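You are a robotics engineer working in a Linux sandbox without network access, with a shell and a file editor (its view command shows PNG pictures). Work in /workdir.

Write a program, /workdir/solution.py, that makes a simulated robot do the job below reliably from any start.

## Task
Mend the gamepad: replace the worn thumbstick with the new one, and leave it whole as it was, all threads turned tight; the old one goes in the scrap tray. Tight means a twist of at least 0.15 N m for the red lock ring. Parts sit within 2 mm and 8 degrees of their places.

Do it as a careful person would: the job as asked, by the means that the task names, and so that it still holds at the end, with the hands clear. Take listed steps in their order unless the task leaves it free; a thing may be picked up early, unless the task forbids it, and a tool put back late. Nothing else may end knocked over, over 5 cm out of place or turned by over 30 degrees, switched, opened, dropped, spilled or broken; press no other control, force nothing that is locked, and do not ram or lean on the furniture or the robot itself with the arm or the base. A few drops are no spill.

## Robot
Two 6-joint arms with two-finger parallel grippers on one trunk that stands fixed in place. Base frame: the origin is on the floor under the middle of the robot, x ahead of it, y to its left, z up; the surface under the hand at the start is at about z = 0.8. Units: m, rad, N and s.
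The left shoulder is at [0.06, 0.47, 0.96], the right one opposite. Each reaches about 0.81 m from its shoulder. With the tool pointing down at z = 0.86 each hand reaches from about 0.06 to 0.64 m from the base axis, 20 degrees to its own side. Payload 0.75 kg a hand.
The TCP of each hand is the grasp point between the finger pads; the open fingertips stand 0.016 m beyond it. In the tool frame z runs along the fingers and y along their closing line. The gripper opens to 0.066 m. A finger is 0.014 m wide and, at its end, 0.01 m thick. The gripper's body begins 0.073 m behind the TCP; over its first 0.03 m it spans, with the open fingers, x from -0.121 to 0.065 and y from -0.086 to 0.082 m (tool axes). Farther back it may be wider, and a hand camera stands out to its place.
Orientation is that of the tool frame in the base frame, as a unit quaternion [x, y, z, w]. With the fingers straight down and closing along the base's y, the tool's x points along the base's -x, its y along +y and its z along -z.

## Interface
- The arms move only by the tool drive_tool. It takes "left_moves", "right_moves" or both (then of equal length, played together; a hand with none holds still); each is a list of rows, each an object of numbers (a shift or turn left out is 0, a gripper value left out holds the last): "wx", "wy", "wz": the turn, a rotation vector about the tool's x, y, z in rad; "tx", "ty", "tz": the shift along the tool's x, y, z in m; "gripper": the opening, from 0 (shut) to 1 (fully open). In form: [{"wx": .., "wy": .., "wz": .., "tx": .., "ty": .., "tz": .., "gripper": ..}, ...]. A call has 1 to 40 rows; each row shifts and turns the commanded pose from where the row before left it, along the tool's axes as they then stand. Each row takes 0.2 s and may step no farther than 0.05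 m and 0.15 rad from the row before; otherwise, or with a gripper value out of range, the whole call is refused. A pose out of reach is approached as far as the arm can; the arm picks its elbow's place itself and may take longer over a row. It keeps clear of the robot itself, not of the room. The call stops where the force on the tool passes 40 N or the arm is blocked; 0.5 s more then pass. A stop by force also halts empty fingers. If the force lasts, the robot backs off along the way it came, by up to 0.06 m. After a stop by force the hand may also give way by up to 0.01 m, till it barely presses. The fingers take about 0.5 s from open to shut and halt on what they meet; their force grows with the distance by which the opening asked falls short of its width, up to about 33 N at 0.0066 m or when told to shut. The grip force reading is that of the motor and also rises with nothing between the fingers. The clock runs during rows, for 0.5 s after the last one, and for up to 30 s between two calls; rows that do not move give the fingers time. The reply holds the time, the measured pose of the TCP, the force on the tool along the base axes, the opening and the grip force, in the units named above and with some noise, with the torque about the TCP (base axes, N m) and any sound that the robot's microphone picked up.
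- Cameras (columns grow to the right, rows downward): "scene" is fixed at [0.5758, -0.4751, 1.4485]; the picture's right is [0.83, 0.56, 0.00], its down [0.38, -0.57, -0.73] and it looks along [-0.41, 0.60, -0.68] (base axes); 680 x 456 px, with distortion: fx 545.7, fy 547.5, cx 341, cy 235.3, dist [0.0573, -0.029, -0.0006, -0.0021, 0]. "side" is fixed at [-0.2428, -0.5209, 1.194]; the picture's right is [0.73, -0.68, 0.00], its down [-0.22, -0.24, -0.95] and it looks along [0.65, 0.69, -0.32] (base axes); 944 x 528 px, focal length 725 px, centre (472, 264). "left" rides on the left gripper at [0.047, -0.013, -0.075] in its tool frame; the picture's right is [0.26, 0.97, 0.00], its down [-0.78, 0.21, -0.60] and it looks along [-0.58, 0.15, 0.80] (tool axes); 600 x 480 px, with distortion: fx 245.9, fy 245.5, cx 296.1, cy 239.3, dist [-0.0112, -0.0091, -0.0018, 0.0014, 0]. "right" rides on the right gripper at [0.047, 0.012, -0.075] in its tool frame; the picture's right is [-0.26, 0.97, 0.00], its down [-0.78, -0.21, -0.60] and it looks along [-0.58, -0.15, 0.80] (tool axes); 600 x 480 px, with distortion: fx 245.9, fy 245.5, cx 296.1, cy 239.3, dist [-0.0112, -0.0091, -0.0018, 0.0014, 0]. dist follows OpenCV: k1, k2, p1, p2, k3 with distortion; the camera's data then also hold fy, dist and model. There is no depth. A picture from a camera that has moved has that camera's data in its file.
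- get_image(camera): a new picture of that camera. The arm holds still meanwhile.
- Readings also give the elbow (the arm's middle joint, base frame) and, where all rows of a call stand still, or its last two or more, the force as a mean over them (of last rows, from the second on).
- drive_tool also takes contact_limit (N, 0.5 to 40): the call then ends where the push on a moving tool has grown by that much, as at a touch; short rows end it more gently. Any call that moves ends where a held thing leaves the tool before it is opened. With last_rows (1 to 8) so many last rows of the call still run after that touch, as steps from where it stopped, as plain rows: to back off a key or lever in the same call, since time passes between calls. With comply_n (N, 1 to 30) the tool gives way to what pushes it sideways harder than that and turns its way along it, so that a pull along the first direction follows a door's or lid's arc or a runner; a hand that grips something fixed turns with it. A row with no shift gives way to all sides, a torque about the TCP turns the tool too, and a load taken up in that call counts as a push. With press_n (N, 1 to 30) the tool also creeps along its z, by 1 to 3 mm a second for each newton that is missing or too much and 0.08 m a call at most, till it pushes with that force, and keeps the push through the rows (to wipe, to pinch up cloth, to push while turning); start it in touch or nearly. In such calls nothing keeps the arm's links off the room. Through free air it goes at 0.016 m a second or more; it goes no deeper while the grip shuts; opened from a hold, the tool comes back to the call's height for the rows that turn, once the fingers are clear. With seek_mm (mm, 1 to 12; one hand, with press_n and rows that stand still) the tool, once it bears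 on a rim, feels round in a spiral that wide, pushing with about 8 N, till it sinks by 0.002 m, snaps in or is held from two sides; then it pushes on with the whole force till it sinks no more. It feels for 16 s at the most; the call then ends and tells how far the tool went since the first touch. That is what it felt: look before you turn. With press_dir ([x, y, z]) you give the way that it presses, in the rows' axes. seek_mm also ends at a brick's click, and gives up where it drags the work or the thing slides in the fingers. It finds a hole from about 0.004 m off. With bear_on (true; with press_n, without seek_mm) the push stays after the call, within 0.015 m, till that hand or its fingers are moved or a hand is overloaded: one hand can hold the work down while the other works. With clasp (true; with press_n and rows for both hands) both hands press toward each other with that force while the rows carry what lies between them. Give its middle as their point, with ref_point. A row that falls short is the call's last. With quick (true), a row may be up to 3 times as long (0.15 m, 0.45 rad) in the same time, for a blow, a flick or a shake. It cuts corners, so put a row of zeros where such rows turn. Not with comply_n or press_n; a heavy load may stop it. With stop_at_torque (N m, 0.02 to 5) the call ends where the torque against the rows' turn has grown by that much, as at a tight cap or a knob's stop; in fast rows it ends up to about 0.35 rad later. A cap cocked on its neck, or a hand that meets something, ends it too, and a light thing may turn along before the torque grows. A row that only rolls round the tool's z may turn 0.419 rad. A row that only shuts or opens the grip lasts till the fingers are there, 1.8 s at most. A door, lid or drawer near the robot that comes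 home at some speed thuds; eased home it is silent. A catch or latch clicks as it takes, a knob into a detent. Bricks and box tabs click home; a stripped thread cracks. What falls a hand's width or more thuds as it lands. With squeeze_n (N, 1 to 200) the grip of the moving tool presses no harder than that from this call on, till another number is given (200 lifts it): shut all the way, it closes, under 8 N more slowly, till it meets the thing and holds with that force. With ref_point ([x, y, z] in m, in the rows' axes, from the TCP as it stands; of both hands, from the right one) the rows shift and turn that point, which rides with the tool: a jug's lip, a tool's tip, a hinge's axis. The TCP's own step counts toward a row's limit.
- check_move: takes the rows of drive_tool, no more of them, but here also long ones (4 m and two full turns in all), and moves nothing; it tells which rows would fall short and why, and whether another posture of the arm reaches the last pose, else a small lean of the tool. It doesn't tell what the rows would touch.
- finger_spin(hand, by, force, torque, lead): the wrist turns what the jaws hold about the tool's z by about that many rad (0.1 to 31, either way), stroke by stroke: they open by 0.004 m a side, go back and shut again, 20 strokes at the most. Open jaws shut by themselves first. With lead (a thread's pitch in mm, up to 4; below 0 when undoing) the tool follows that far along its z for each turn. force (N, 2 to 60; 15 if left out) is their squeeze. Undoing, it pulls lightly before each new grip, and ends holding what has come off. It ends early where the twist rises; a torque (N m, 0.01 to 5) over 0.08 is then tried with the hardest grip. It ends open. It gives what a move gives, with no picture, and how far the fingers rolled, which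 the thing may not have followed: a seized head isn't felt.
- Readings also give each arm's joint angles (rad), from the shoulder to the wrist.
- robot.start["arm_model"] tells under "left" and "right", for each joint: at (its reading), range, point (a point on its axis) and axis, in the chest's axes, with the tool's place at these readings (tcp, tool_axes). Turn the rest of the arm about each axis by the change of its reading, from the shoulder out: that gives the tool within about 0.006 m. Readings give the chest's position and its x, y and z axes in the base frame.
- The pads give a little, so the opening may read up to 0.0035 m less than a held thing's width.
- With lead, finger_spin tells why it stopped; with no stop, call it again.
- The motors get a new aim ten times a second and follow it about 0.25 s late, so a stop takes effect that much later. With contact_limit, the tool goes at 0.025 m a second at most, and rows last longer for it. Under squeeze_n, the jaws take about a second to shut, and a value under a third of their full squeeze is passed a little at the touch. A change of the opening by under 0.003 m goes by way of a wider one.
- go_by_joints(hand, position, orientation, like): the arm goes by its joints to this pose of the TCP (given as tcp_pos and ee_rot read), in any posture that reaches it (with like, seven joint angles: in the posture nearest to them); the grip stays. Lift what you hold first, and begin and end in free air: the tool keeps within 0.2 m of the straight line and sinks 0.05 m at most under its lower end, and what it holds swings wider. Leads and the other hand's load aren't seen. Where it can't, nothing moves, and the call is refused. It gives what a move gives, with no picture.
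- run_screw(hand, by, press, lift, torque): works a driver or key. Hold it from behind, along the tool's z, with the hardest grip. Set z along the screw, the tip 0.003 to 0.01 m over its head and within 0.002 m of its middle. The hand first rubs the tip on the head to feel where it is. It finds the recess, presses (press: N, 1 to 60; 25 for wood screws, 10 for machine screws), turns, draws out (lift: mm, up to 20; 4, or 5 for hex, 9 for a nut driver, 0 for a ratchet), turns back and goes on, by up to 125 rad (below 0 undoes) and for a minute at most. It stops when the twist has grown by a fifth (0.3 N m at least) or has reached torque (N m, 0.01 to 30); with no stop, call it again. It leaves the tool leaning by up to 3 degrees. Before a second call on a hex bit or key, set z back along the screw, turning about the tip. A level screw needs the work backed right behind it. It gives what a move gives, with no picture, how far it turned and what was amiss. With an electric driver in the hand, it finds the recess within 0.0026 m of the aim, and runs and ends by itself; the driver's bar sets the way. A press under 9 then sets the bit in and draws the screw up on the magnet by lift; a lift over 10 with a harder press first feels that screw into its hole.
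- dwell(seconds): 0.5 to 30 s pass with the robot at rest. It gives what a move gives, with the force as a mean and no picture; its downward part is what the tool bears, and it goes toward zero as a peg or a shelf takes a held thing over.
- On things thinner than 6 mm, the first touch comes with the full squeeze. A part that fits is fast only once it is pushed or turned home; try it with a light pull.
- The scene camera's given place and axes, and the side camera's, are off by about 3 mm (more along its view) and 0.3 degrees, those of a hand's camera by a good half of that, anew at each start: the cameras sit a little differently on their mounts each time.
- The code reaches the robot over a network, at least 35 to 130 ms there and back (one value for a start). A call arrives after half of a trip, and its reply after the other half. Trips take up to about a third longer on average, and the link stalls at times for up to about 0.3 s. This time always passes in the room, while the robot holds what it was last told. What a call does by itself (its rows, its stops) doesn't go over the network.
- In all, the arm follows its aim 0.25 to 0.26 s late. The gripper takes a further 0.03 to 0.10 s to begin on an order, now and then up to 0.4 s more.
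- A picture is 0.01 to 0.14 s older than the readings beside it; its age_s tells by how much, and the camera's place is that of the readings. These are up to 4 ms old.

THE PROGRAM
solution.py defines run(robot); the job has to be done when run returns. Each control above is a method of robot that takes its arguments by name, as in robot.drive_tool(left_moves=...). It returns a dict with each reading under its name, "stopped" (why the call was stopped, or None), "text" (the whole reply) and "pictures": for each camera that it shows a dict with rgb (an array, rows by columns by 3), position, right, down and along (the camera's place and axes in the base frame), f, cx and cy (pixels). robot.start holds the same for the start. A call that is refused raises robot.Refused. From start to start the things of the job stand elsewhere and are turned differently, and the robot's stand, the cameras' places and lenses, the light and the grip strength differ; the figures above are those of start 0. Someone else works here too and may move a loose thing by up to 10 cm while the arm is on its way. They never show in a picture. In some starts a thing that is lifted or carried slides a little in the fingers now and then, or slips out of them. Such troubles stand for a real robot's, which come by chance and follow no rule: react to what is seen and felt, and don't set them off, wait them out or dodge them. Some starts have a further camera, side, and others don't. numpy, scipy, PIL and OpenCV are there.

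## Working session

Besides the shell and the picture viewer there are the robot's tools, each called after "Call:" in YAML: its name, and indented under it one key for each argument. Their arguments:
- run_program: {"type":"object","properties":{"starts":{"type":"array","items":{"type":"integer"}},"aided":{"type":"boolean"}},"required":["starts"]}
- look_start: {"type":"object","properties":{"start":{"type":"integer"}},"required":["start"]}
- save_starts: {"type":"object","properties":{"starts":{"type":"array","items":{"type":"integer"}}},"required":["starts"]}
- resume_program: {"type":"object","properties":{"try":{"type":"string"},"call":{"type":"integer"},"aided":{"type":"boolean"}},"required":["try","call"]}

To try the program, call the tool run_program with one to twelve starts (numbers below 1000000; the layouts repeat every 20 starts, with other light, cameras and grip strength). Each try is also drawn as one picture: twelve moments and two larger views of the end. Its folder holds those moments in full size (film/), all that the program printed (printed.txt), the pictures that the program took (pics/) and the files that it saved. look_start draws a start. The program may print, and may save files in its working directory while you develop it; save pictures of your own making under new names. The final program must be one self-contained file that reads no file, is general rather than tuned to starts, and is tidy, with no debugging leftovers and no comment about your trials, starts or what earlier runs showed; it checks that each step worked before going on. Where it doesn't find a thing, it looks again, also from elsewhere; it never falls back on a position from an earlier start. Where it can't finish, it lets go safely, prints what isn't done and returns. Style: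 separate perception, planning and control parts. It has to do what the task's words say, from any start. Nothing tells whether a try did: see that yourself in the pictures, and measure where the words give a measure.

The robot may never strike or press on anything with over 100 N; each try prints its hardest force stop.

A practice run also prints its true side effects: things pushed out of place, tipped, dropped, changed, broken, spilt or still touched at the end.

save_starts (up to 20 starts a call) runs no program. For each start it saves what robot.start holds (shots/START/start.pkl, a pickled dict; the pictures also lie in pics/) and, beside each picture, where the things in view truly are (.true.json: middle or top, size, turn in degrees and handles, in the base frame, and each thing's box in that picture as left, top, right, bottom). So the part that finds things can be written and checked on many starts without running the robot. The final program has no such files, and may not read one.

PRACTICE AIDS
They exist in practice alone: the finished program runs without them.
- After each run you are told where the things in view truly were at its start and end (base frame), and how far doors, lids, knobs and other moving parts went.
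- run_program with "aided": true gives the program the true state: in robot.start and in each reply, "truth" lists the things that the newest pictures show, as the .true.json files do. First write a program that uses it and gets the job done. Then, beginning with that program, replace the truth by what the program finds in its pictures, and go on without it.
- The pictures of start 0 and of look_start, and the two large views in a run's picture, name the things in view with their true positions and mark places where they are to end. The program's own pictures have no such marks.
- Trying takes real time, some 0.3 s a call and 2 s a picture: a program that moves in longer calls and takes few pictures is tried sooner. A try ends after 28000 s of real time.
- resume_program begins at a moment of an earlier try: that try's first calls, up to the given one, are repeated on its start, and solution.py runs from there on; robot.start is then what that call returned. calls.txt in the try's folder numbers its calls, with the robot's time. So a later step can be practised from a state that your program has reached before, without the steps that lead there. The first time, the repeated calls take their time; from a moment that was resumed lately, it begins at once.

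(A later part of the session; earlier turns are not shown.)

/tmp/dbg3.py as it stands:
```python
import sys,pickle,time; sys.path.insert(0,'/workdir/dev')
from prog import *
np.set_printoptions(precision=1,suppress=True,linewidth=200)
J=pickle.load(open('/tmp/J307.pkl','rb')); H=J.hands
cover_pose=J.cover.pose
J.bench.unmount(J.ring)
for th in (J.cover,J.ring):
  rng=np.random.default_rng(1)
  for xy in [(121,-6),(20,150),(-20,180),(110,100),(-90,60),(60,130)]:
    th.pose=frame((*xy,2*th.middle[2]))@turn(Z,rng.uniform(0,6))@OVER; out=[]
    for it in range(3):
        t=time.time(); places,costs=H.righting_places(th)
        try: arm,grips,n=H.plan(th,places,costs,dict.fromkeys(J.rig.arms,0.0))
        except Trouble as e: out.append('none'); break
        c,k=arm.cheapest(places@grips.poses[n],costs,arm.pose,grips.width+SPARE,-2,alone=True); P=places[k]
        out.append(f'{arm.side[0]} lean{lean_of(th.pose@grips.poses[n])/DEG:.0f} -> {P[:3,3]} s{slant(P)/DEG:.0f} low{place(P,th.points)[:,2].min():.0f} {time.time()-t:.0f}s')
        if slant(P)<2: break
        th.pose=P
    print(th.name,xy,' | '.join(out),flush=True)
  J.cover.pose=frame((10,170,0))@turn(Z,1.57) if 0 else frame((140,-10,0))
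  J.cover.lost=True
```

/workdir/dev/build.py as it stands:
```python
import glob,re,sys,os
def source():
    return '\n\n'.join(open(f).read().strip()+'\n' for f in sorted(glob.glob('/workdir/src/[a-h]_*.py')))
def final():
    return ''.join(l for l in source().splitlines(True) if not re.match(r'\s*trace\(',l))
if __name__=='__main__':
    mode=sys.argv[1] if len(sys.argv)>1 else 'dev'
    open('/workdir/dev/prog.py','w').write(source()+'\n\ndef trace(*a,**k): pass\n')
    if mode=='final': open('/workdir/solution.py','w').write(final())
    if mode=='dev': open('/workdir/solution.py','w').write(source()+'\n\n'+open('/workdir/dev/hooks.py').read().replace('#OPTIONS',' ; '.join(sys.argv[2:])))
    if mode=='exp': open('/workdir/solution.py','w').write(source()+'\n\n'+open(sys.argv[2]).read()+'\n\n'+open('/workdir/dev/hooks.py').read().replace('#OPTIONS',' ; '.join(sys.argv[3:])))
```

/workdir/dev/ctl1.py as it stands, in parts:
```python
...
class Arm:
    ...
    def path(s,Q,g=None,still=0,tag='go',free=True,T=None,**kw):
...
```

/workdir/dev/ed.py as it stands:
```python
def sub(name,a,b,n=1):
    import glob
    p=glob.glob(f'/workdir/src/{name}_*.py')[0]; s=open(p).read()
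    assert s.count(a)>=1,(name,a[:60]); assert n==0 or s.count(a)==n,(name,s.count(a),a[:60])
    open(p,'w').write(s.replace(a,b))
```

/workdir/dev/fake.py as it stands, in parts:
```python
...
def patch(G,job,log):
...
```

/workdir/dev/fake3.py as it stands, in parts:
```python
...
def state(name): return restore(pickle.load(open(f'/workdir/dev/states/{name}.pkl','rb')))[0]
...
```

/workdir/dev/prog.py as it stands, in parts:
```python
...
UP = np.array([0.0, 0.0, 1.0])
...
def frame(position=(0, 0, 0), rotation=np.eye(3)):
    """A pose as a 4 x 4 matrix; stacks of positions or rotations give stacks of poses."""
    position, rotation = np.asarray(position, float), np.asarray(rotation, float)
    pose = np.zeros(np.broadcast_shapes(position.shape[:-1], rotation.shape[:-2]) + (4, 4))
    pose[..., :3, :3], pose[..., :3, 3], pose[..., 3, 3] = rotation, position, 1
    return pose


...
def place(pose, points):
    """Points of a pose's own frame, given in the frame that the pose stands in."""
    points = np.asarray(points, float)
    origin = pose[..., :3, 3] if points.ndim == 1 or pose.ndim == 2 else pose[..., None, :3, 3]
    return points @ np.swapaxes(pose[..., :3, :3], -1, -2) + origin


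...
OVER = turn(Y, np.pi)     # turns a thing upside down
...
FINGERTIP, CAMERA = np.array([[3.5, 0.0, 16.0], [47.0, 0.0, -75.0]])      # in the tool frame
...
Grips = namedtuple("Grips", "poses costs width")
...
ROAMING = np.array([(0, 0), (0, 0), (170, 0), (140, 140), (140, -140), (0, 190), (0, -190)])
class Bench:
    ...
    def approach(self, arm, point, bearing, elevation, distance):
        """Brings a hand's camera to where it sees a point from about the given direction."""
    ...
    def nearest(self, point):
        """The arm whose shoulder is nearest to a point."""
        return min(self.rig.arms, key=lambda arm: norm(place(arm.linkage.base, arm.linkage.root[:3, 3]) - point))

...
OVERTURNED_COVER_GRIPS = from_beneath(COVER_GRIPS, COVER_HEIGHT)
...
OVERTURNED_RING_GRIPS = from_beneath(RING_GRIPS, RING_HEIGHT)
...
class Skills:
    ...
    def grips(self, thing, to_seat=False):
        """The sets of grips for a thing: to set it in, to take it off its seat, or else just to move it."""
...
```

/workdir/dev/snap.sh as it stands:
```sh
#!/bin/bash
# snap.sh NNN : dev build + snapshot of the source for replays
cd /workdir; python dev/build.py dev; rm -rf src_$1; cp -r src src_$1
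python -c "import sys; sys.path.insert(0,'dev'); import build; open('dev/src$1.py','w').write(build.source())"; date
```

```bash
cd /workdir/dev; python - <<'EOF'
from ed import sub
sub('d','''    """The same grips for a flat thing of a height that lies upside down."""
    return grips._replace(poses=frame(height * UP) @ OVER @ grips.poses)
''','''    """For a flat thing of a height that lies upside down: those of the grips that can tip it over, and all of them."""
    poses = frame(height * UP) @ OVER @ grips.poses
    tipping = poses[:, Z, X] < -0.5       # leaning well over, with the hand's camera uppermost
    return [Grips(poses[tipping], grips.costs[tipping], grips.width), grips._replace(poses=poses)]
''')
sub('d','np.array([0, 10, 20, 30])','np.array([0, 10, 20, 30, 36])')
sub('g','return [OVERTURNED_RING_GRIPS if thing is self.ring else OVERTURNED_COVER_GRIPS]','return OVERTURNED_RING_GRIPS if thing is self.ring else OVERTURNED_COVER_GRIPS')
sub('g','product(self.rig.arms, grips.poses[grips.poses[:, Z, X] < -0.5])','product(self.rig.arms, grips.poses)')
EOF
python lint.py 120; python build.py lib; OMP_NUM_THREADS=1 python /tmp/dbg3.py
```

```text
2184 lines; over 120: 0 over 130: 0
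cover (121, -6) l lean0 -> [ 15.  180.   10.9] s180 low-0 1s | l lean38 -> [135.  -62.4  48. ] s68 low0 2s
cover (20, 150) l lean38 -> [ -7.9 157.1  48. ] s68 low0 1s
cover (-20, 180) l lean0 -> [ 60.  210.   10.9] s180 low-0 1s | l lean38 -> [ 52.9 217.9  48. ] s68 low0 1s
cover (110, 100) l lean20 -> [ -0.  180.   10.9] s180 low-0 1s | l lean38 -> [ -7.9 157.1  48. ] s68 low0 1s
cover (-90, 60) l lean20 -> [  0.  180.   10.9] s180 low-0 1s | l lean38 -> [ -7.9 157.1  48. ] s68 low0 1s
cover (60, 130) none
lock ring (121, -6) l lean38 -> [  5.1 155.1  50.7] s68 low30 3s
lock ring (20, 150) l lean38 -> [  5.1 155.1  50.7] s68 low30 3s
lock ring (-20, 180) l lean38 -> [  5.1 155.1  50.7] s68 low30 3s
lock ring (110, 100) l lean38 -> [-15.  180.    8.2] s180 low-0 3s | l lean38 -> [  5.1 155.1  50.7] s68 low30 3s
lock ring (-90, 60) l lean20 -> [-15.  150.    8.2] s180 low-0 3s | l lean38 -> [  5.1 155.1  50.7] s68 low30 3s
lock ring (60, 130) l lean0 -> [  0.  150.    8.2] s180 low-0 3s | l lean38 -> [  5.1 155.1  50.7] s68 low30 3s
```

```bash
cd /workdir; grep -n "DROP\|TROUBLE" runs/052_start310/trace.txt | head -5 | cut -c1-100; awk '$1>=200 && $1<=212' runs/052_start310/trace.txt | cut -c1-90; python dev/build.py dev DROPS=1 "REPLAY='052_start307'" UPTO=85 "STOP='remove_ring'"
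```

```text
106:74 DROP cover [  3.6 138.7  55.1] h-84.1 s0.2
109:76 TROUBLE injected: the held thing left the tool
294:200 DROP lock ring [61.4  2.7 61.9] h-106.9 s2.8
297:202 TROUBLE injected: the held thing left the tool
358:232 TROUBLE something is in the way of the fingers at the lock ring
200    l [62.2  2.2 79.5] h-23 l1 err [ 0.7  1.9 -1.4]  F [ 0.2 -1.  -0.3] op43.8 
200 DROP lock ring [61.4  2.7 61.9] h-106.9 s2.8
201    l [61.2  2.4 79.7] h-23 l1 err [0. 0. 0.] push0 F [-6.4  7.  -1. ] op50.6 
202    l [61.4  2.4 79.8] h-23 l1 err [0. 0. 0.] push0 F [-1.7  2.8  0. ] op0.0 
202 TROUBLE injected: the held thing left the tool
203    l [61.6  2.2 79.8] h-23 l1 err [ 0.2 -0.2 -0. ] push0 F [0.  0.4 0.2] op0.0 
204    l [61.2  2.7 79.9] h-23 l1 err [-0.4  0.5  0.1] push0 F [-5.6  5.5 -1.1] op0.0 
205    l [61.6  2.5 79.9] h-23 l1 err [0. 0. 0.] push0 F [ 2.  -3.2  1.4] op7.9 
206    l [61.5  2.6 79.9] h-23 l1 err [0. 0. 0.] push0 F [-1.   1.2 -1. ] op66.2 
207    l [ 89.6  54.1 123.5] h-30 l24 err [ 0.8  1.7 -4.4]  F [ 0.2 -0.4 -2. ] op66.2 
208  pic left
209    l [ 33.5 -13.1 135.5] h-31 l12 err [-1.6 -1.7 -1.5]  F [-2.1  3.3 -1.2] op66.2 
210  pic left
211    l [ 45.8 -22.3 134.9] h91 l12 err [ 0.1 -0.3 -2.1]  F [ 4.  -7.8  0.8] op66.2 
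212  pic left
212 find lock ring 0.83 0.59 [128.2  13.1  -4.9] h26.5 s15.8 302
212 find lock ring 0.65 0.54 [128.6  12.4  -4.2] h-151.6 s16.5 305
212 find lock ring 0.63 0.55 [128.2  11.9  -3.3] h-162.6 s14.3 304
212 find lock ring 0.64 0.58 [128.2  13.1  -4.9] h-147.6 s16.2 301
212 find lock ring 0.61 0.60 [128.9  10.7  -3.8] h135.2 s21.5 292
212 find lock ring 0.65 0.59 [128.1  13.   -4.6] h-91.5 s17.0 301
212 find lock ring 0.54 0.26 [123.3  15.   16.1] h79.3 s51.1 220
212 find lock ring 0.62 0.60 [128.2  13.   -4.4] h-79.3 s17.9 302
212 find lock ring 0.48 0.38 [122.7  15.1  15.3] h75.5 s66.9 206
212 find lock ring 0.83 0.59 [128.2  13.1  -4.9] h26.5 s15.8 302
212 find lock ring 0.65 0.54 [128.6  12.4  -4.2] h-151.6 s16.5 305
212 find lock ring 0.63 0.55 [128.2  11.9  -3.3] h-162.6 s14.3 304
212 find lock ring 0.64 0.58 [128.2  13.1  -4.9] h-147.6 s16.2 301
212 find lock ring 0.61 0.60 [128.9  10.7  -3.8] h135.2 s21.5 292
212 find lock ring 0.65 0.59 [128.1  13.   -4.6] h-91.5 s17.0 301
212 find lock ring 0.54 0.26 [123.3  15.   16.1] h79.3 s51.1 220
212 find lock ring 0.62 0.60 [128.2  13.   -4.4] h-79.3 s17.9 302
212 find lock ring 0.48 0.38 [122.7  15.1  15.3] h75.5 s66.9 206
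212 find lock ring 0.58 0.64 [ -28.7 -112.2   12.5] h-89.7 s40.3 68
212 find lock ring 0.41 0.16 [ -22.4 -105.4   27.7] h13.0 s5.0 99
212 find lock ring 0.58 0.64 [ -28.7 -112.2   12.5] h-89.7 s40.3 68
212 find lock ring 0.43 0.16 [ -22.9 -100.2   31.5] h-19.1 s31.5 101
212 find lock ring 0.51 0.25 [ -26.4 -108.6   12.9] h-86.1 s38.1 46
212 find lock ring 0.56 0.63 [ -30.5 -118.6    7.1] h-86.2 s40.4 58
212 find lock ring 0.43 0.16 [ -22.9 -100.2   31.5] h-19.1 s31.5 101
212 find lock ring 0.40 0.16 [-12.4 -88.4  42.5] h-113.8 s74.6 108
212 find lock ring 0.43 0.18 [ -26.8 -108.5   26.3] h-11.5 s27.6 100
212 plan lock ring left 0.73 44.60 [124.1  10.1  13.4] h-137.9 s164.2
```

Call:
resume_program:
  try: "052_start307"
  call: 85
  aided: true

```text
start 307: the program ran to its end; ended at 299 s after 111 calls; force stops 0; side effects: none; picture: runs/054_start307/film.png
truly, at the start (base frame, m): new thumbstick middle [0.233, 0.086, 0.82], turned 49.0 degrees; red lock ring middle [0.313, 0.171, 0.835], turned -90.0 degrees; black oval cover middle [0.313, 0.145, 0.837], turned -90.0 degrees; worn thumbstick middle [0.313, 0.171, 0.836], turned -90.0 degrees; pad scrap top [0.282, -0.103, 0.804], turned -90.0 degrees; spare part block middle [0.275, -0.007, 0.806], turned -90.0 degrees; repair card middle [0.387, -0.072, 0.85], turned -90.0 degrees; scrap tray middle [0.282, -0.103, 0.811], turned -90.0 degrees; white gamepad middle [0.317, 0.145, 0.826], turned -90.0 degrees; steel parts dish middle [0.55, -0.08, 0.821], turned -90.0 degrees; white trackball middle [0.43, 0.261, 0.818], turned -87.0 degrees; blue parts tray middle [0.43, 0.261, 0.808], turned -87.0 degrees; kitchen scale tare button middle [0.514, 0.385, 0.819], slid to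 -0.0 (shut 0.0, open 0.002); white battery cell middle [0.629, 0.05, 0.807], turned -90.0 degrees; cell tester key middle [0.638, 0.142, 0.818], slid to -0.0 (shut 0.0, open 0.002); purple battery cell middle [0.659, 0.05, 0.807], turned -90.0 degrees
truly, at the end (base frame, m): new thumbstick middle [0.233, 0.086, 0.82], turned 49.0 degrees; red lock ring middle [0.312, 0.171, 0.835], turned -90.0 degrees; black oval cover middle [0.344, 0.323, 0.806], turned -158.0 degrees; worn thumbstick middle [0.312, 0.171, 0.836], turned -90.0 degrees; pad scrap top [0.282, -0.103, 0.804], turned -90.0 degrees; white trackball middle [0.43, 0.261, 0.818], turned -87.0 degrees; white gamepad middle [0.316, 0.144, 0.826], turned -90.0 degrees; blue parts tray middle [0.43, 0.261, 0.808], turned -87.0 degrees; kitchen scale tare button middle [0.514, 0.385, 0.819], slid to -0.0 (shut 0.0, open 0.002); spare part block middle [0.275, -0.007, 0.806], turned -90.0 degrees; grey resin ball cup middle [0.62, 0.27, 0.806], turned -90.0 degrees; repair card middle [0.387, -0.072, 0.85], turned -90.0 degrees; cell tester key middle [0.638, 0.142, 0.818], slid to -0.0 (shut 0.0, open 0.002); kitchen scale middle [0.6, 0.44, 0.809], turned -90.0 degrees; sprung contact middle [0.669, 0.195, 0.824], slid to -0.0 (shut 0.0, open 0.005); cell tester middle [0.66, 0.17, 0.814], turned -90.0 degrees
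truly, parts that move: kitchen scale tare button slides from 0 (shut) to 2 (open) mm: -0 at the start, -0 to -0 on the way, -0 at the end; cell tester key slides from 0 (shut) to 2 (open) mm: -0 at the start, -0 to -0 on the way, -0 at the end; sprung contact slides from 0 (shut) to 5 (open) mm: -0 at the start, -0 to -0 on the way, -0 at the end
remove cover: injected: the held thing left the tool
remove cover: the cover lies upside down
calls 196 pics 35 real 227 cpu 32 sim 299.2
```

```bash
cd /workdir; awk '$1>=85' runs/054_start307/trace.txt | grep -v " pic \|^[0-9]*    [lr] " | cut -c1-110; echo; awk '$1>=160 && $1<=190' runs/054_start307/trace.txt | grep "^[0-9]*    [lr] " | cut -c1-110;  python dev/build.py dev DROPS=1 "REPLAY='052_start310'" UPTO=206 "STOP='scrap_worn_stick'"
```

```text
91 find cover 0.48 0.17 [78.3 -1.7 39.1] h-0.7 s25.8 759
91 find cover 0.80 1.00 [114.4  -7.   10.6] h175.6 s179.3 616
91 plan cover left 13.76 51.68 [114.5  -7.   20.2] h85.6 s179.3
93   fit cover 0.89 353 [115.   -7.3  11. ] h-4.3 s179.6 [ 0.6  0.3 -0.4  0.4  0.9 -0.1]
96   fit cover 0.91 382 [115.   -7.7  11.1] h-4.3 s179.6 [ 0.   0.4 -0.1 -0.2  0.1  0.1]
108 TRUTH cover [114.  -8.   6.] -4.00 180
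111   fit cover 0.95 409 [113.5  -5.7  55.9] h-4.4 s179.2 [ 0.1 -0.1 -0.   0.3 -0.4  0.1]
113   fit cover 0.92 404 [ 17.1 178.4  69.9] h0.1 s179.2 [ 0.  -0.  -0.1  0.1 -0.  -0.1]
116   fit cover 0.74 409 [ 17.3 179.6  25.8] h-0.1 s178.7 [-0.1 -0.   0.1 -0.1  0.5  0.1]
116 aside [-0.5 -0.6  0. ] -4.90
116 TRUTH cover [ 16. 180.  20.] 0.00 179
130   fit cover 0.94 410 [ 16.6 180.6  11.7] h-1.1 s179.5 [ 0.  -0.  -0.1 -0.1 -0.2 -0.1]
130 put cover height 0.84 [-1.6 -0.6 -0.8]
130 TRUTH cover [ 17. 181.   6.] -1.00 180
141 find cover 0.90 0.98 [ 16.3 181.6  11.2] h-1.0 s179.7 742
141 TRUTH cover [ 17. 182.   6.] -1.00 180
141 TROUBLE the cover lies upside down
143 plan cover left 4.39 51.68 [ 16.5 192.3  15.9] h-91.2 s142.2
145   fit cover 0.96 322 [ 16.3 181.1  11.7] h-1.3 s178.5 [-0.   0.4 -0.6  0.5  1.   0.2]
147   fit cover 0.78 374 [ 16.5 180.3  10.5] h-1.1 s175.2 [ 0.2  0.9  1.2  3.9 -0.2 -0.2]
165 TRUTH cover [ 18. 181.   6.] -1.00 180
168   fit cover 0.71 450 [ 18.2 179.3  68.2] h-1.4 s175.5 [ 0.2  0.2 -0.2 -0.8  0.3 -0.2]
171   fit cover 0.71 464 [ -5.6 159.5  98.5] h135.9 s71.8 [-0.2 -0.9 -1.3 -3.9 -0.6  0.4]
173   fit cover 0.76 462 [ -7.  157.3  71.7] h135.4 s68.1 [ 0.  -0.   0.  -0.  -0.4  0. ]
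173 aside [ 0.3 -0.2  0. ] -3.69
173 TRUTH cover [-11. 154.  73.] -45.00 68
183   fit cover 0.71 457 [ -7.3 157.1  48.6] h136.6 s68.2 [ 0.   0.   0.1  0.1 -0.   0. ]
183 put cover height -9.34 [-0.5  0.   9.3]
183 TRUTH cover [-11. 154.  50.] -49.00 68
196 find cover 0.79 0.70 [ 30.8 177.4   1. ] h112.6 s0.2 733
196 TRUTH cover [ 31. 178.   6.] -68.00 0
196 ===== remove_ring

160    l [ 18.  192.2  17.6] h88 l32 err [0.5 1.9 0.1]  F [-0.8  2.5  1.6] op66.1 
161    l [ 18.  192.   17.7] h88 l32 err [0.5 1.7 0.1]  F [-2.   3.4  2.2] op66.1 
162    l [ 16.9 189.7  17.6] h88 l32 err [-0.7 -0.6 -0.1]  F [ 1.1  0.9 -1.8] op66.0 
163    l [ 18.1 189.6  17.5] h88 l32 err [ 0.6 -0.6 -0.2]  F [ 0.2  0.  -2. ] op66.0 
164    l [ 17.8 190.4  17.5] h88 l32 err [0.4 0.1 0.1]  F [2.3 0.4 0.5] op66.0 
165    l [ 17.6 190.   17.7] h88 l32 err [0. 0. 0.] push0 F [-1.   0.2 -0.5] op51.4 
166    l [ 17.1 189.2  38.7] h88 l32 err [-0.6 -0.8  1. ]  F [ 0.3 -0.2 -0.3] op51.4 
167    l [ 18.4 189.2  75.2] h88 l32 err [1.3 0.  0.5]  F [ 2.7 -0.9 -0.4] op51.4 
169    l [  0.3 163.1 109.9] h-91 l71 err [ 1.3 -0.9  3.7]  F [-4.9  0.   2.1] op51.4 
170    l [ -0.1 165.5 105.4] h-135 l76 err [ 1.   1.5 -0.9]  F [ 3.1 -0.1 -0.7] op51.4 
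172    l [ -1.  163.4  78. ] h-136 l80 err [0.3 0.2 1. ]  F [ 0.2 -0.1  1.7] op51.4 
174    l [ -1.9 164.1  73.5] h-135 l80 err [-0.1  0.7 -1.9] push0 F [-0.9 -0.1  3.7] op51.4 
175    l [ -3.2 164.7  70.3] h-131 l80 err [-0.9  0.6 -2.1] push0 F [-4.  -0.4  3.3] op51.4 
176    l [ -3.1 164.8  70.2] h-131 l80 err [ 0.1  0.1 -0.1] push0 F [-0.8 -0.1  1.2] op51.4 
177    l [ -1.8 163.1  65.1] h-131 l80 err [ 0.1 -0.1 -2.7] push0 F [-4.7  0.7  3.5] op51.4 
178    l [ -1.6 163.   59.7] h-128 l79 err [ 0.3 -0.2 -2.9] push0 F [-2.6 -0.3  2.6] op51.4 
179    l [ -1.8 162.9  55.3] h-126 l79 err [ 0.1 -0.3 -1.9] push0 F [-2.  -0.6  6.4] op51.4 
180    l [ -1.6 163.   55.2] h-125 l80 err [ 0.3 -0.2  0.8] push0 F [-3.9  1.  11.1] op51.4 
181    l [ -1.3 163.3  54.8] h-125 l80 err [ 1.1 -0.7  2.1] push-1 F [-1.1 -0.4 14.6] op51.4 
182    l [ -1.3 163.3  55. ] h-124 l80 err [ 0.  -0.   0.1] push0 F [ 2.6 -0.6  4. ] op51.4 
184    l [ -1.3 163.3  55.1] h-124 l80 err [0.  0.  0.1] push0 F [-2.5  0.3  3.6] op51.4 
185    l [ -1.3 163.4  55.1] h-125 l80 err [0. 0. 0.] push0 F [-0.6 -0.7  0. ] op64.0 
186    l [ -1.  163.6  74.8] h-125 l80 err [ 0.3  0.2 -2.2]  F [ 4.  0. -3.] op64.0 
187    l [ -0.8 163.4 110.2] h-125 l80 err [ 0.2 -0.2 -0.6]  F [-2.   0.7  0.3] op64.0 
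188    l [ -0.7 163.4 110.2] h-125 l80 err [0. 0. 0.] push0 F [-2.1  0.2  1. ] op64.0 
189    l [-23.5 182.2 137.6] h-121 l12 err [-1.6 -0.   0.6]  F [-0.8  0.5 -0.9] op64.0 
```

View /workdir/runs/054_start307/film.png

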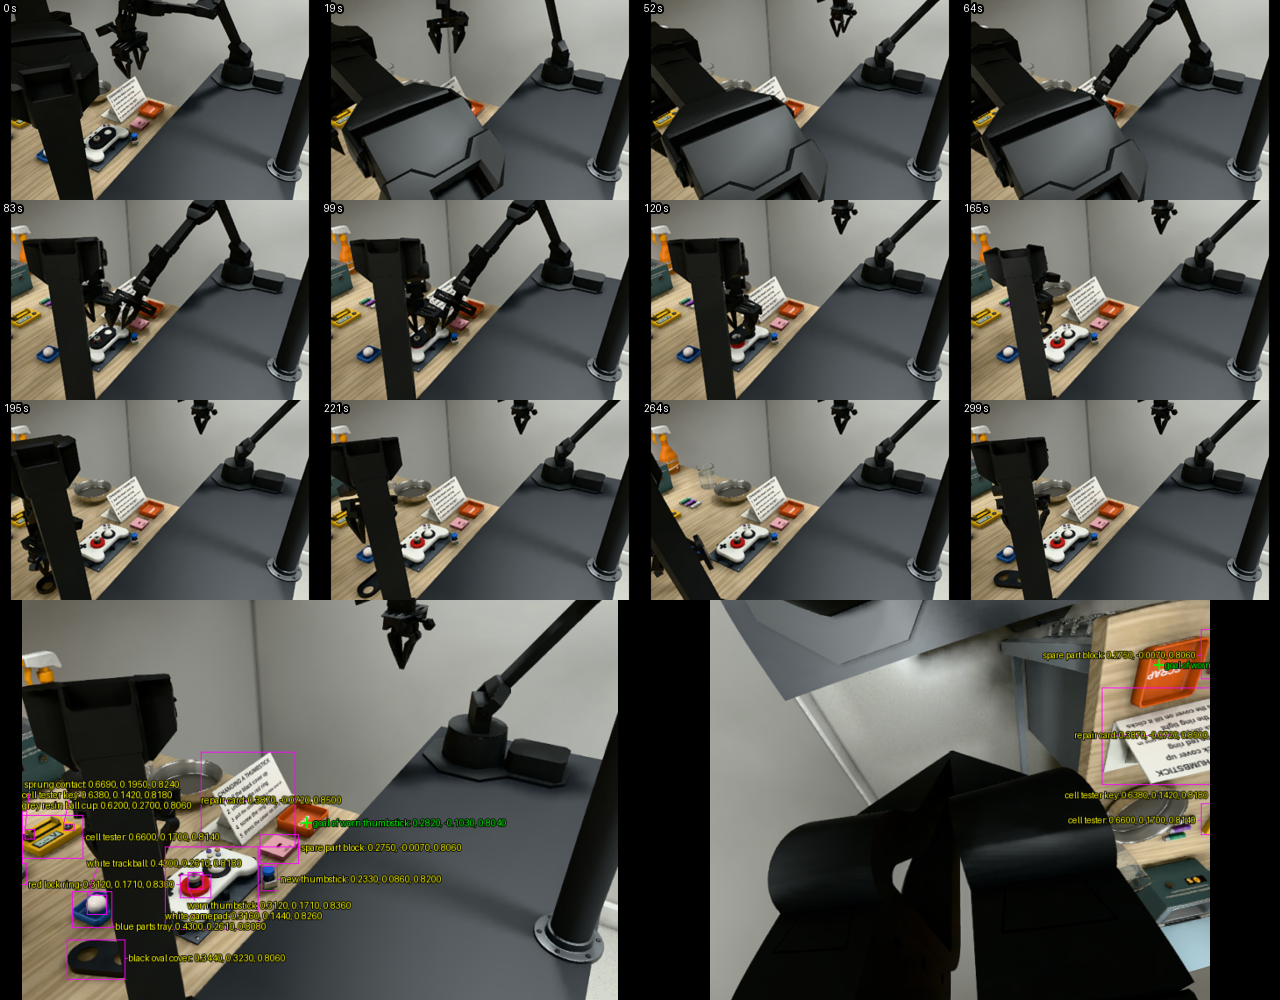

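Call:
resume_program:
  try: "052_start310"
  call: 206
  aided: true

```text
start 310: the program ran to its end; ended at 479 s after 115 calls; force stops 0; side effects: none; picture: runs/055_start310/film.png
truly, at the start (base frame, m): new thumbstick middle [0.247, -0.018, 0.82], turned 125.0 degrees; red lock ring middle [0.313, 0.121, 0.835], turned -90.0 degrees; black oval cover middle [0.313, 0.095, 0.837], turned -90.0 degrees; worn thumbstick middle [0.313, 0.121, 0.836], turned -90.0 degrees; pad scrap top [0.282, -0.153, 0.804], turned -90.0 degrees; repair card middle [0.407, -0.112, 0.85], turned -92.0 degrees; scrap tray middle [0.282, -0.153, 0.811], turned -90.0 degrees; spare part block middle [0.275, -0.057, 0.806], turned -90.0 degrees; white gamepad middle [0.317, 0.095, 0.826], turned -90.0 degrees; steel parts dish middle [0.55, -0.13, 0.821], turned -90.0 degrees; white trackball middle [0.44, 0.185, 0.818], turned -114.0 degrees; blue parts tray middle [0.44, 0.185, 0.808], turned -114.0 degrees; kitchen scale tare button middle [0.514, 0.335, 0.819], slid to -0.0 (shut 0.0, open 0.002); white battery cell middle [0.629, 0.0, 0.807], turned -90.0 degrees; purple battery cell middle [0.659, 0.0, 0.807], turned -90.0 degrees; lab beaker middle [0.71, -0.145, 0.847], turned -90.0 degrees
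truly, at the end (base frame, m): new thumbstick middle [0.247, -0.018, 0.82], turned 125.0 degrees; red lock ring middle [0.4, 0.301, 0.804], turned 138.0 degrees; black oval cover middle [0.317, 0.236, 0.806], turned -180.0 degrees; worn thumbstick middle [0.314, 0.12, 0.837], turned -91.0 degrees; pad scrap top [0.282, -0.153, 0.804], turned -90.0 degrees; white trackball middle [0.44, 0.185, 0.818], turned -114.0 degrees; blue parts tray middle [0.44, 0.185, 0.808], turned -114.0 degrees; kitchen scale tare button middle [0.514, 0.335, 0.819], slid to -0.0 (shut 0.0, open 0.002); white gamepad middle [0.317, 0.094, 0.826], turned -91.0 degrees; grey resin ball cup middle [0.62, 0.22, 0.806], turned -90.0 degrees; kitchen scale middle [0.6, 0.39, 0.809], turned -90.0 degrees; sprung contact middle [0.669, 0.145, 0.824], slid to -0.0 (shut 0.0, open 0.005); cell tester key middle [0.638, 0.092, 0.818], slid to -0.0 (shut 0.0, open 0.002); cell tester middle [0.66, 0.12, 0.814], turned -90.0 degrees; white resin ball cup middle [0.7, 0.23, 0.806], turned -90.0 degrees; white battery cell middle [0.629, 0.0, 0.807], turned -90.0 degrees
truly, parts that move: kitchen scale tare button slides from 0 (shut) to 2 (open) mm: -0 at the start, -0 to -0 on the way, -0 at the end; cell tester key slides from 0 (shut) to 2 (open) mm: -0 at the start, -0 to -0 on the way, -0 at the end; sprung contact slides from 0 (shut) to 5 (open) mm: -0 at the start, -0 to -0 on the way, -0 at the end
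remove cover: injected: the held thing left the tool
remove ring: injected: the held thing left the tool
remove ring: the lock ring lies upside down
calls 321 pics 54 real 248 cpu 50 sim 479.1
```

```bash
cd /workdir; awk '$1>=206' runs/055_start310/trace.txt | grep -v " pic \|^[0-9]*    [lr] " | cut -c1-110
```

```text
212 find lock ring 0.85 0.97 [125.1  15.6   7.3] h-179.1 s177.7 294
212 plan lock ring left 12.94 44.60 [125.5  15.6  18.1] h-101.1 s177.7
214   fit lock ring 0.97 160 [123.7  15.5   7.5] h107.8 s178.1 [ 0.3 -1.3 -0.2 -1.8  1.   1.1]
216   fit lock ring 0.86 175 [123.8  15.6   7.6] h112.0 s179.4 [ 0.1  0.  -0.1 -0.8 -1.6 -3.2]
231 TRUTH lock ring [124.  15.   4.] 120.00 180
234   fit lock ring 0.73 185 [124.5  14.4  60.3] h109.2 s177.3 [-0.1 -0.1 -0.9  0.1  2.3 -0.1]
236   fit lock ring 0.62 182 [104.6 179.4  64.6] h134.6 s177.0 [ 0.3  0.1  0.7  0.2 -2.4  0.5]
238   fit lock ring 0.67 178 [105.2 180.6  22. ] h134.7 s179.8 [-0.1  0.1 -0.2  0.3 -0.2  0.3]
238 aside [ 1.  -1.2  0. ] -3.83
238 TRUTH lock ring [106. 180.  18.] 146.00 180
254   fit lock ring 0.71 181 [105.7 179.2   8.4] h134.0 s179.7 [-0.1 -0.1 -0.2 -0.1 -0.2  1.1]
254 put lock ring height 0.17 [-0.7  0.8 -0.2]
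254 TRUTH lock ring [107. 179.   4.] 147.00 180
265 find lock ring 0.89 0.97 [106.1 179.5   7.6] h119.4 s178.9 335
265 TRUTH lock ring [107. 179.   4.] 147.00 180
265 TROUBLE the lock ring lies upside down
267 plan lock ring left 7.53 44.60 [103.5 190.3  13.7] h-74.8 s142.1
269   fit lock ring 0.98 145 [106.2 179.6   8.2] h135.4 s179.6 [ 0.   0.1 -0.5 -0.6 -0.4 -1. ]
271   fit lock ring 0.95 181 [106.1 179.7   8.7] h137.6 s178.7 [ 0.1 -0.  -0.5  0.2  0.9 -3.2]
294 TRUTH lock ring [109. 179.   5.] 147.00 179
297   fit lock ring 0.64 205 [108.1 179.7  60.5] h134.4 s179.7 [-1.  -0.6  0.1 -0.5 -1.1  0. ]
300   fit lock ring 0.55 203 [ 90.6 179.7  94.9] h33.5 s67.8 [-0.  -0.2  0.5  0.2  0.8 -0.2]
302   fit lock ring 0.55 202 [ 91.1 180.8  61.1] h33.2 s68.6 [ 0.  -0.   0.1 -0.3 -0.6  0.9]
302 aside [-1.   0.3  0. ] -0.44
302 TRUTH lock ring [ 90. 177.  62.] 250.00 69
310   fit lock ring 0.54 203 [ 88.9 180.7  38.5] h27.1 s72.0 [ 0.1 -0.   0.1 -0.2 -1.8  0.4]
310 put lock ring height -12.18 [ 1.1  0.4 12.2]
310 TRUTH lock ring [ 88. 177.  40.] 252.00 70
321 find lock ring 0.49 0.23 [ 85.8 199.1  18. ] h43.2 s70.0 224
321 find lock ring 0.49 0.23 [ 85.8 199.1  18. ] h43.2 s70.0 224
321 find lock ring 0.78 0.77 [ 87.3 206.3  -0.7] h34.1 s2.3 358
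321 TRUTH lock ring [ 87. 206.   4.] 228.00 0
321 ===== scrap_worn_stick
```

```bash
cd /workdir; awk '$1>=303 && $1<=309' runs/055_start310/trace.txt | cut -c1-100; awk '$1>=298 && $1<=312' runs/052_start306/trace.txt | cut -c1-90 | head -24; python dev/build.py dev DROPS=1 "REPLAY='052_start306'" UPTO=304 "STOP='plug_in_new_stick'"
```

```text
303    l [ 90.  194.6  64.3] h-86 l74 err [-0.1  0.2 -1.3] push0 F [-1.5  0.3  2.8] op43.8 
304    l [ 89.5 194.6  63.4] h-84 l74 err [-0.5 -0.  -0.8] push0 F [-0.9 -0.4 -1.4] op43.8 
305    l [ 89.6 194.9  59. ] h-81 l73 err [-0.2  0.2 -2. ] push0 F [-4.2  0.1  3.5] op43.8 
306    l [ 90.5 194.3  55.2] h-80 l73 err [ 0.7 -0.3 -1.4] push0 F [-1.4  0.6  2.7] op43.8 
307    l [ 88.9 193.8  50.5] h-78 l73 err [-0.9 -0.7 -2.2] push0 F [0.7 0.3 2.8] op43.8 
308    l [ 88.8 194.1  46.2] h-76 l72 err [-1.  -0.4 -1.9] push0 F [-4.6 -0.1  3.6] op43.8 
309    l [ 88.7 194.2  45.8] h-75 l72 err [-0.1  0.  -0.4] push0 F [ 0.1  0.3 -1.4] op43.8 
298    r [ 4.6 36.  89.8] h89 l32 err [ 0.1 -0.9 -2.4]  F [ 1.3  1.5 -1.9] op17.8 
299  pic right
299   fit worn thumbstick 0.79 134 [ 4.6 33.4 44.4] h-2.9 s5.2 [ 0.1  1.3 -1.6 -1.5  0.3  
300    r [ 15.6 -22.   94.2] h90 l29 err [ 0.4 -1.5 -0.7]  F [ 0.1  1.  -1.2] op17.8 
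300 DROP worn thumbstick [ 16.1 -27.5  49.1] h-2.4 s8.8
301    r [ 16.1 -21.7  94.4] h90 l29 err [0. 0. 0.] push0 F [3.3 3.5 0. ] op24.8 
302    r [ 16.1 -21.8  94.4] h90 l29 err [0. 0. 0.] push0 F [ 0.6  1.6 -0.8] op0.0 
302 TROUBLE injected: the held thing left the tool
303    r [ 16.1 -21.7  94.5] h90 l29 err [-0.   0.1  0.1] push0 F [ 1.5  1.2 -0.9] op0.0 
304    r [ 16.1 -21.7  94.5] h90 l29 err [-0.  0.  0.] push0 F [ 1.8  1.3 -1.1] op0.0 
305    r [ 16.1 -21.8  94.6] h90 l29 err [0. 0. 0.] push0 F [ 2.3  2.1 -0.5] op8.5 
306    r [ 16.2 -21.8  94.6] h90 l29 err [0. 0. 0.] push0 F [ 1.6  1.1 -1.3] op65.6 
307    r [ -43.2 -223.9  130.3] h89 l12 err [-0.2  1.   3.5]  F [-0.9  0.1 -0.6] op65.6 
308  pic right
308   fit scrap tray 0.95 138 [ -29.1 -248.8   -4.2] h0.1 s0.1 [ 0.4 -0.5 -3.8 -0.   0.1 -
308 tray area 0
309    r [  -5.4 -234.2  127.5] h-0 l12 err [0.7 0.5 0.7]  F [3.  2.4 0.4] op65.6 
310  pic right
310   fit scrap tray 0.99 133 [ -30.9 -249.8  -12.5] h-0.0 s0.6 [-1.7 -1.  -8.3 -0.2  0.5 
310 tray area 0
311    r [-13.5 -25.5 136.9] h-90 l12 err [-1.1  1.7 -0. ]  F [ 0.1  0.7 -1.4] op65.6 
312  pic right
```

Call:
resume_program:
  try: "052_start306"
  call: 304
  aided: true

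```text
start 306: the program ran to its end; ended at 598 s after 64 calls; force stops 0; side effects: none; picture: runs/056_start306/film.png
truly, at the start (base frame, m): new thumbstick middle [0.279, 0.014, 0.82], turned -87.0 degrees; red lock ring middle [0.363, 0.021, 0.835], turned -90.0 degrees; black oval cover middle [0.363, -0.005, 0.837], turned -90.0 degrees; worn thumbstick middle [0.363, 0.021, 0.836], turned -90.0 degrees; pad scrap top [0.332, -0.253, 0.804], turned -90.0 degrees; white trackball middle [0.404, 0.183, 0.818], turned -71.0 degrees; blue parts tray middle [0.404, 0.183, 0.808], turned -71.0 degrees; white gamepad middle [0.367, -0.005, 0.826], turned -90.0 degrees; spare part block middle [0.325, -0.157, 0.806], turned -90.0 degrees; scrap tray middle [0.332, -0.253, 0.811], turned -90.0 degrees; repair card middle [0.453, -0.21, 0.85], turned -87.0 degrees; kitchen scale tare button middle [0.564, 0.235, 0.819], slid to -0.0 (shut 0.0, open 0.002); steel parts dish middle [0.6, -0.23, 0.821], turned -90.0 degrees; grey resin ball cup middle [0.67, 0.12, 0.806], turned -90.0 degrees; kitchen scale middle [0.65, 0.29, 0.809], turned -90.0 degrees; cell tester key middle [0.688, -0.008, 0.818], slid to -0.0 (shut 0.0, open 0.002)
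truly, at the end (base frame, m): new thumbstick middle [0.279, 0.014, 0.82], turned -87.0 degrees; red lock ring middle [0.318, 0.143, 0.804], turned 134.0 degrees; black oval cover middle [0.477, 0.102, 0.806], turned -95.0 degrees; worn thumbstick middle [0.343, -0.238, 0.814], turned -117.0 degrees; pad scrap top [0.332, -0.253, 0.804], turned -90.0 degrees; scrap tray middle [0.332, -0.253, 0.811], turned -90.0 degrees; spare part block middle [0.325, -0.157, 0.806], turned -90.0 degrees; repair card middle [0.453, -0.21, 0.85], turned -87.0 degrees; white gamepad middle [0.366, -0.004, 0.826], turned -89.0 degrees; steel parts dish middle [0.6, -0.23, 0.821], turned -90.0 degrees; white trackball middle [0.404, 0.183, 0.818], turned -71.0 degrees; blue parts tray middle [0.404, 0.183, 0.808], turned -71.0 degrees; white battery cell middle [0.679, -0.1, 0.807], turned -90.0 degrees; kitchen scale tare button middle [0.564, 0.235, 0.819], slid to -0.0 (shut 0.0, open 0.002); gamepad back shell middle [0.575, 0.537, 0.821], turned -90.0 degrees; left rear paddle middle [0.575, 0.577, 0.83], slid to -0.0 (shut 0.0, open 0.001)
truly, parts that move: kitchen scale tare button slides from 0 (shut) to 2 (open) mm: -0 at the start, -0 to -0 on the way, -0 at the end; cell tester key slides from 0 (shut) to 2 (open) mm: -0 at the start, -0 to -0 on the way, -0 at the end; left rear paddle slides from 0 (shut) to 1 (open) mm: -0 at the start, -0 to -0 on the way, -0 at the end; sprung contact slides from 0 (shut) to 5 (open) mm: -0 at the start, -0 to -0 on the way, -0 at the end; top drawer slides from 0 (shut) to 315 (open) mm: 0 at the start, 0 to 0 on the way, 0 at the end
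remove cover: injected: the held thing left the tool
remove ring: injected: the held thing left the tool
scrap worn stick: injected: the held thing left the tool
scrap worn stick: the worn thumbstick is not in the tray
calls 368 pics 59 real 260 cpu 104 sim 598.2
```

```bash
cd /workdir; awk '$1>=304' runs/056_start306/trace.txt | grep -v " pic \|^[0-9]*    [lr] " | grep -v "find.* 0\.[0-3][0-9] \[" | cut -c1-110 | head -30; cat dev/fake3.py | head -60
```

```text
308   fit scrap tray 0.94 139 [ -29.2 -248.7   -4. ] h0.1 s0.2 [ 0.3 -0.4 -3.6  0.1  0.1  0. ]
308 tray area 0
310   fit scrap tray 1.00 134 [ -30.9 -250.   -12.1] h0.0 s0.6 [-1.7 -1.3 -8.1 -0.4  0.4 -0.1]
310 tray area 0
316 find worn thumbstick 0.53 0.74 [129.1 -78.9   2.4] h131.1 s88.2 143
316 find worn thumbstick 0.44 0.74 [129.1 -79.    2.5] h133.5 s88.2 143
316 find worn thumbstick 0.53 0.74 [129.1 -78.9   2.4] h131.1 s88.2 143
316 find worn thumbstick 0.44 0.74 [129.1 -79.    2.5] h133.5 s88.2 143
316 find worn thumbstick 0.71 0.47 [25.6 52.1 14.6] h166.0 s86.4 32
316 find worn thumbstick 0.88 0.41 [ 17.4 -58.7  11.7] h137.7 s91.8 96
316 TROUBLE the worn thumbstick is not in the tray
318 plan worn thumbstick right 2.13 19.50 [108.2 -63.   18.4] h142.1 s146.8
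320   fit worn thumbstick 0.68 99 [131.  -81.9  -1.1] h162.7 s89.4 [ 3.3  1.2 -3.4  0.5  1.3  0.6]
322   fit worn thumbstick 0.75 125 [130.2 -81.6  -0.5] h-149.6 s89.6 [-0.5  0.2  0.8  0.4  0.1  1. ]
337 TRUTH worn thumbstick [115. -65.  11.] 104.00 90
340   fit worn thumbstick 0.64 88 [129.  -79.5  70.4] h160.5 s88.1 [ 0.1 -0.3  0.7  0.2 -1.  -0.7]
342   fit worn thumbstick 0.57 92 [ -37.1 -262.1   53.3] h59.6 s41.1 [ 0.   0.  -0.8 -0.6  0.9 -0.1]
342   fit scrap tray 0.88 110 [ -29.3 -250.3    0. ] h0.1 s1.5 [ 1.6 -0.4 12.2  1.   0.8  0.1]
344   fit worn thumbstick 0.47 95 [ -35.5 -260.8   18.8] h60.3 s40.0 [-0.2  0.8  0.3  1.7  0.2 -0.5]
344   fit scrap tray 0.93 130 [ -29.8 -248.1    0.3] h0.7 s3.8 [-0.5  2.3  0.2  2.2  1.   0.6]
344 aside [1.2 2.3 0. ] -4.62
344 TRUTH worn thumbstick [ -29. -249.   33.] 152.00 41
362   fit worn thumbstick 0.48 89 [ -33.9 -258.8    9. ] h60.9 s40.0 [-0.1 -0.1  0.4  0.1 -0.3  0.2]
362   fit scrap tray 0.92 131 [ -29.5 -249.     1.8] h0.2 s1.0 [ 0.3 -0.9  1.6 -2.5 -1.4 -0.5]
362 put worn thumbstick height 2.01 [-1.8 -1.4 -2. ]
362 TRUTH worn thumbstick [ -28. -246.   23.] 153.00 41
368   fit scrap tray 0.94 137 [ -30.2 -246.1   -0.7] h0.2 s1.3 [-0.7  2.8 -2.5  0.2  0.2 -0. ]
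368 tray area 659
368 ===== plug_in_new_stick
"""dry run of the whole job from the states after the first look round"""
import sys,io,contextlib; sys.path.insert(0,'/workdir/dev')
from cap import *
import prog,fake
np.set_printoptions(precision=0,suppress=True)
STAGES=('remove_cover','remove_ring','scrap_worn_stick','plug_in_new_stick','screw_ring_tight','press_cover_on')
def state(name): return restore(pickle.load(open(f'/workdir/dev/states/{name}.pkl','rb')))[0]
def go(J,stages=STAGES,edits={}):
    log=[]
    def tr(kind,*a):
        if kind=='note' and a[0]=='plan': log.append(f'{a[1].split()[0][:5]}:{a[2][0]}{a[3]:.1f}/{lean_of(a[5])*57.3:.0f}'+('R' if a[4]==RIM_WIDTH else ''))
        if kind=='note' and a[0]=='TROUBLE': log.append(f'[{a[1]}]')
    prog.trace=tr
    if not hasattr(prog,'patched'): prog.patched=[]; fake.patch(prog,J,prog.patched)
    for s in stages:
        if s in edits: edits[s](J)
        with contextlib.redirect_stdout(io.StringIO()): ok=J.attempt(getattr(J,s))
        log+=[' '.join(l.split()) for l in {l.split(" in ")[-1]:l for l in prog.patched}.values() if 'bad True' in l or int(l.split()[2])<-4 or int(l.split()[4])<-1]; prog.patched.clear()
        if not ok: log.append('FAIL'); break
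    return log
if __name__=='__main__':
    names=sorted(os.path.basename(f)[:-4] for f in glob.glob('/workdir/dev/states/*.pkl')) if (os:=__import__('os')) else 0
    for n in names[int(sys.argv[1])::2]:
        t=time.time(); print(n,' '.join(go(state(n))),round(time.time()-t),flush=True)
```

```bash
cd /workdir/dev; python build.py lib; cat > fake6.py <<'EOF'
"""dry run of the roaming searches: are their views reachable and the ways clear?"""
from fake3 import *
import os
names=sorted(os.path.basename(f)[:-4] for f in glob.glob('/workdir/dev/states/*.pkl'))
for n in names[::5]:
    J=state(n); log=[]; fake.patch(prog,J,log) if not hasattr(prog,'patched') else None
    if not hasattr(prog,'patched'): prog.patched=log
    b=J.bench; out=[]
    for r in prog.ROAMING[1:]:
        c=np.r_[np.array([15,-25])+r,0]; arm=b.nearest(c); low=[]
        try:
            for bearing in (90,180,-90):
                b.approach(arm,c,bearing+90,65,140); low.append(place(arm.pose,FINGERTIP)[2])
            out.append(f'{arm.side[0]}{min(low):.0f}')
        except Trouble as e: out.append(str(e))
    print(n,out,[l for l in prog.patched if 'bad True' in l][:2],flush=True); prog.patched.clear()
EOF
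(OMP_NUM_THREADS=1 timeout 500 python fake3.py 0 > /tmp/f0.txt 2>&1 &) ; OMP_NUM_THREADS=1 timeout 200 python fake6.py 2>&1 | tail -8 | cut -c1-200; OMP_NUM_THREADS=1 timeout 330 python fake3.py 1 > /tmp/f1.txt 2>&1; cat /tmp/f0.txt /tmp/f1.txt | cut -c1-170
```

```text
143 ['l113', 'l113', 'l113', 'l85', 'l113', 'r121'] []
154 ['l113', 'l113', 'l113', 'l100', 'l113', 'r121'] []
169 ['l113', 'l113', 'l113', 'r102', 'l114', 'r113'] []
203 ['l113', 'l113', 'l113', 'l85', 'l113', 'r121'] []
208 ['l113', 'l113', 'l113', 'r121', 'l114', 'r113'] []
143 cover:l3.0/0 worn:l5.1/30 new:l0.3/18 lock:l0.0/0 cover:l0.1/0 16
145 cover:l3.2/0 worn:r2.2/30 new:l0.3/14 lock:l0.1/0 cover:l0.1/0 42
151 cover:l2.0/0 worn:r2.9/45 new:l1.3/45 lock:l0.1/0 cover:l0.1/0 28
155 cover:l2.1/0 worn:r2.3/30 new:l0.4/15 lock:l0.1/0 cover:l0.1/0 34
159 cover:l2.6/0 worn:r2.3/30 new:r2.0/8 lock:l0.0/0 cover:l0.1/0 34
169 cover:l2.1/0 worn:r2.8/45 new:l0.3/14 lock:l0.1/0 cover:l0.1/0 41
200 cover:l2.0/0 worn:r2.7/45 new:l0.3/15 lock:l0.1/0 cover:l0.1/0 33
202 cover:l2.1/0 worn:r2.3/30 new:r5.7/30 [no hand can take the new thumbstick to its place] new:l2.0/35 lock:l0.1/0 cover:l0.1/0 41
204 cover:l2.7/0 worn:r2.4/30 new:l0.7/15 lock:l0.1/0 cover:l0.5/0 38
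144 cover:l2.8/0 worn:r2.4/30 new:l0.7/15 lock:l0.1/0 cover:l0.5/0 35
147 cover:l2.1/0 worn:r2.8/45 new:l0.8/0 lock:l0.0/0 cover:l0.1/0 24
154 cover:l2.0/0 worn:l4.4/30 new:l0.4/1 lock:l0.1/0 cover:l0.1/0 19
156 cover:l2.0/0 worn:l4.3/30 l gap -5 h 64 bad False in settle/line new:l2.6/19 [no hand can take the new thumbstick to its place] new:l1.5/35 lock:l0.1/0 cover:l0.1/0 3
162 cover:l2.1/0 worn:r2.3/30 new:r5.4/31 [no hand can take the new thumbstick to its place] new:l2.0/35 lock:l0.1/0 cover:l0.1/0 44
170 cover:l2.2/0 worn:r2.3/30 new:l0.6/1 lock:l0.1/0 cover:l0.1/0 37
201 cover:l2.2/0 worn:r2.4/30 new:r0.8/30 lock:l0.0/0 cover:l0.1/0 29
203 cover:l3.0/0 worn:l4.9/30 new:l0.3/17 lock:l0.0/0 cover:l0.1/0 16
205 cover:l3.2/0 worn:r2.2/30 new:l0.3/13 lock:l0.1/0 cover:l0.1/0 47
207 cover:l2.1/0 worn:r2.8/45 new:l0.3/15 lock:l0.0/0 cover:l0.1/0 25
```

```bash
cd /workdir; dev/snap.sh 057; python dev/build.py final; cp solution.py dev/final_057.py; (cd dev; python lint.py 120); grep -n "trace(\|open(\|pickle\|truth\|TODO\|debug" solution.py; grep -n "print(" solution.py; wc -l solution.py; python -c "import solution"; python -m pyflakes solution.py 2>&1 | head; sed -n 1,45p solution.py
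```

```text
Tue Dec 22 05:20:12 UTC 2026
2184 lines; over 120: 0 over 130: 0
2149:                print(f"{title(step)}: {trouble}")
2175:        print("Not done: " + ", ".join(map(title, steps)) + "." if steps else "The gamepad is mended.")
2184 solution.py
python3.13: No module named pyflakes
"""Replaces the worn thumbstick of a gamepad.

The parts of this file, each built on those before it:

    Geometry        poses as 4 x 4 matrices
    Shapes          the things and the fingers as coloured convex solids
    Perception      finding those shapes in pictures and fitting their outlines
    Planning        the arms' kinematics, the grips and the free room on the table
    Control         moving the soft arms and the grippers
    Keeping track   what is known of the table, and the looking that keeps it true
    Skills          picking, placing, pulling, pressing and screwing
    The job         its steps, their checks and what is done when one fails

Lengths are in mm and angles in rad. The world frame lies on the table under the middle of
the gamepad's cover, wherever that is found, with y toward the thumbstick.
"""
from collections import namedtuple
from contextlib import suppress
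from itertools import islice, product

import cv2
import numpy as np
from numpy.linalg import inv, norm
from scipy import ndimage
from scipy.optimize import least_squares
from scipy.spatial import ConvexHull, cKDTree
from scipy.spatial.transform import Rotation


class Trouble(Exception):
    """A step did not go as planned; the text says what was seen or felt."""


class Stopped(Trouble):
    """The robot ended a move early."""


class Awkward(Trouble):
    """A thing can't be brought to its place as it lies, or as it is held."""


# ======================================================================================
# Geometry
# ======================================================================================
```

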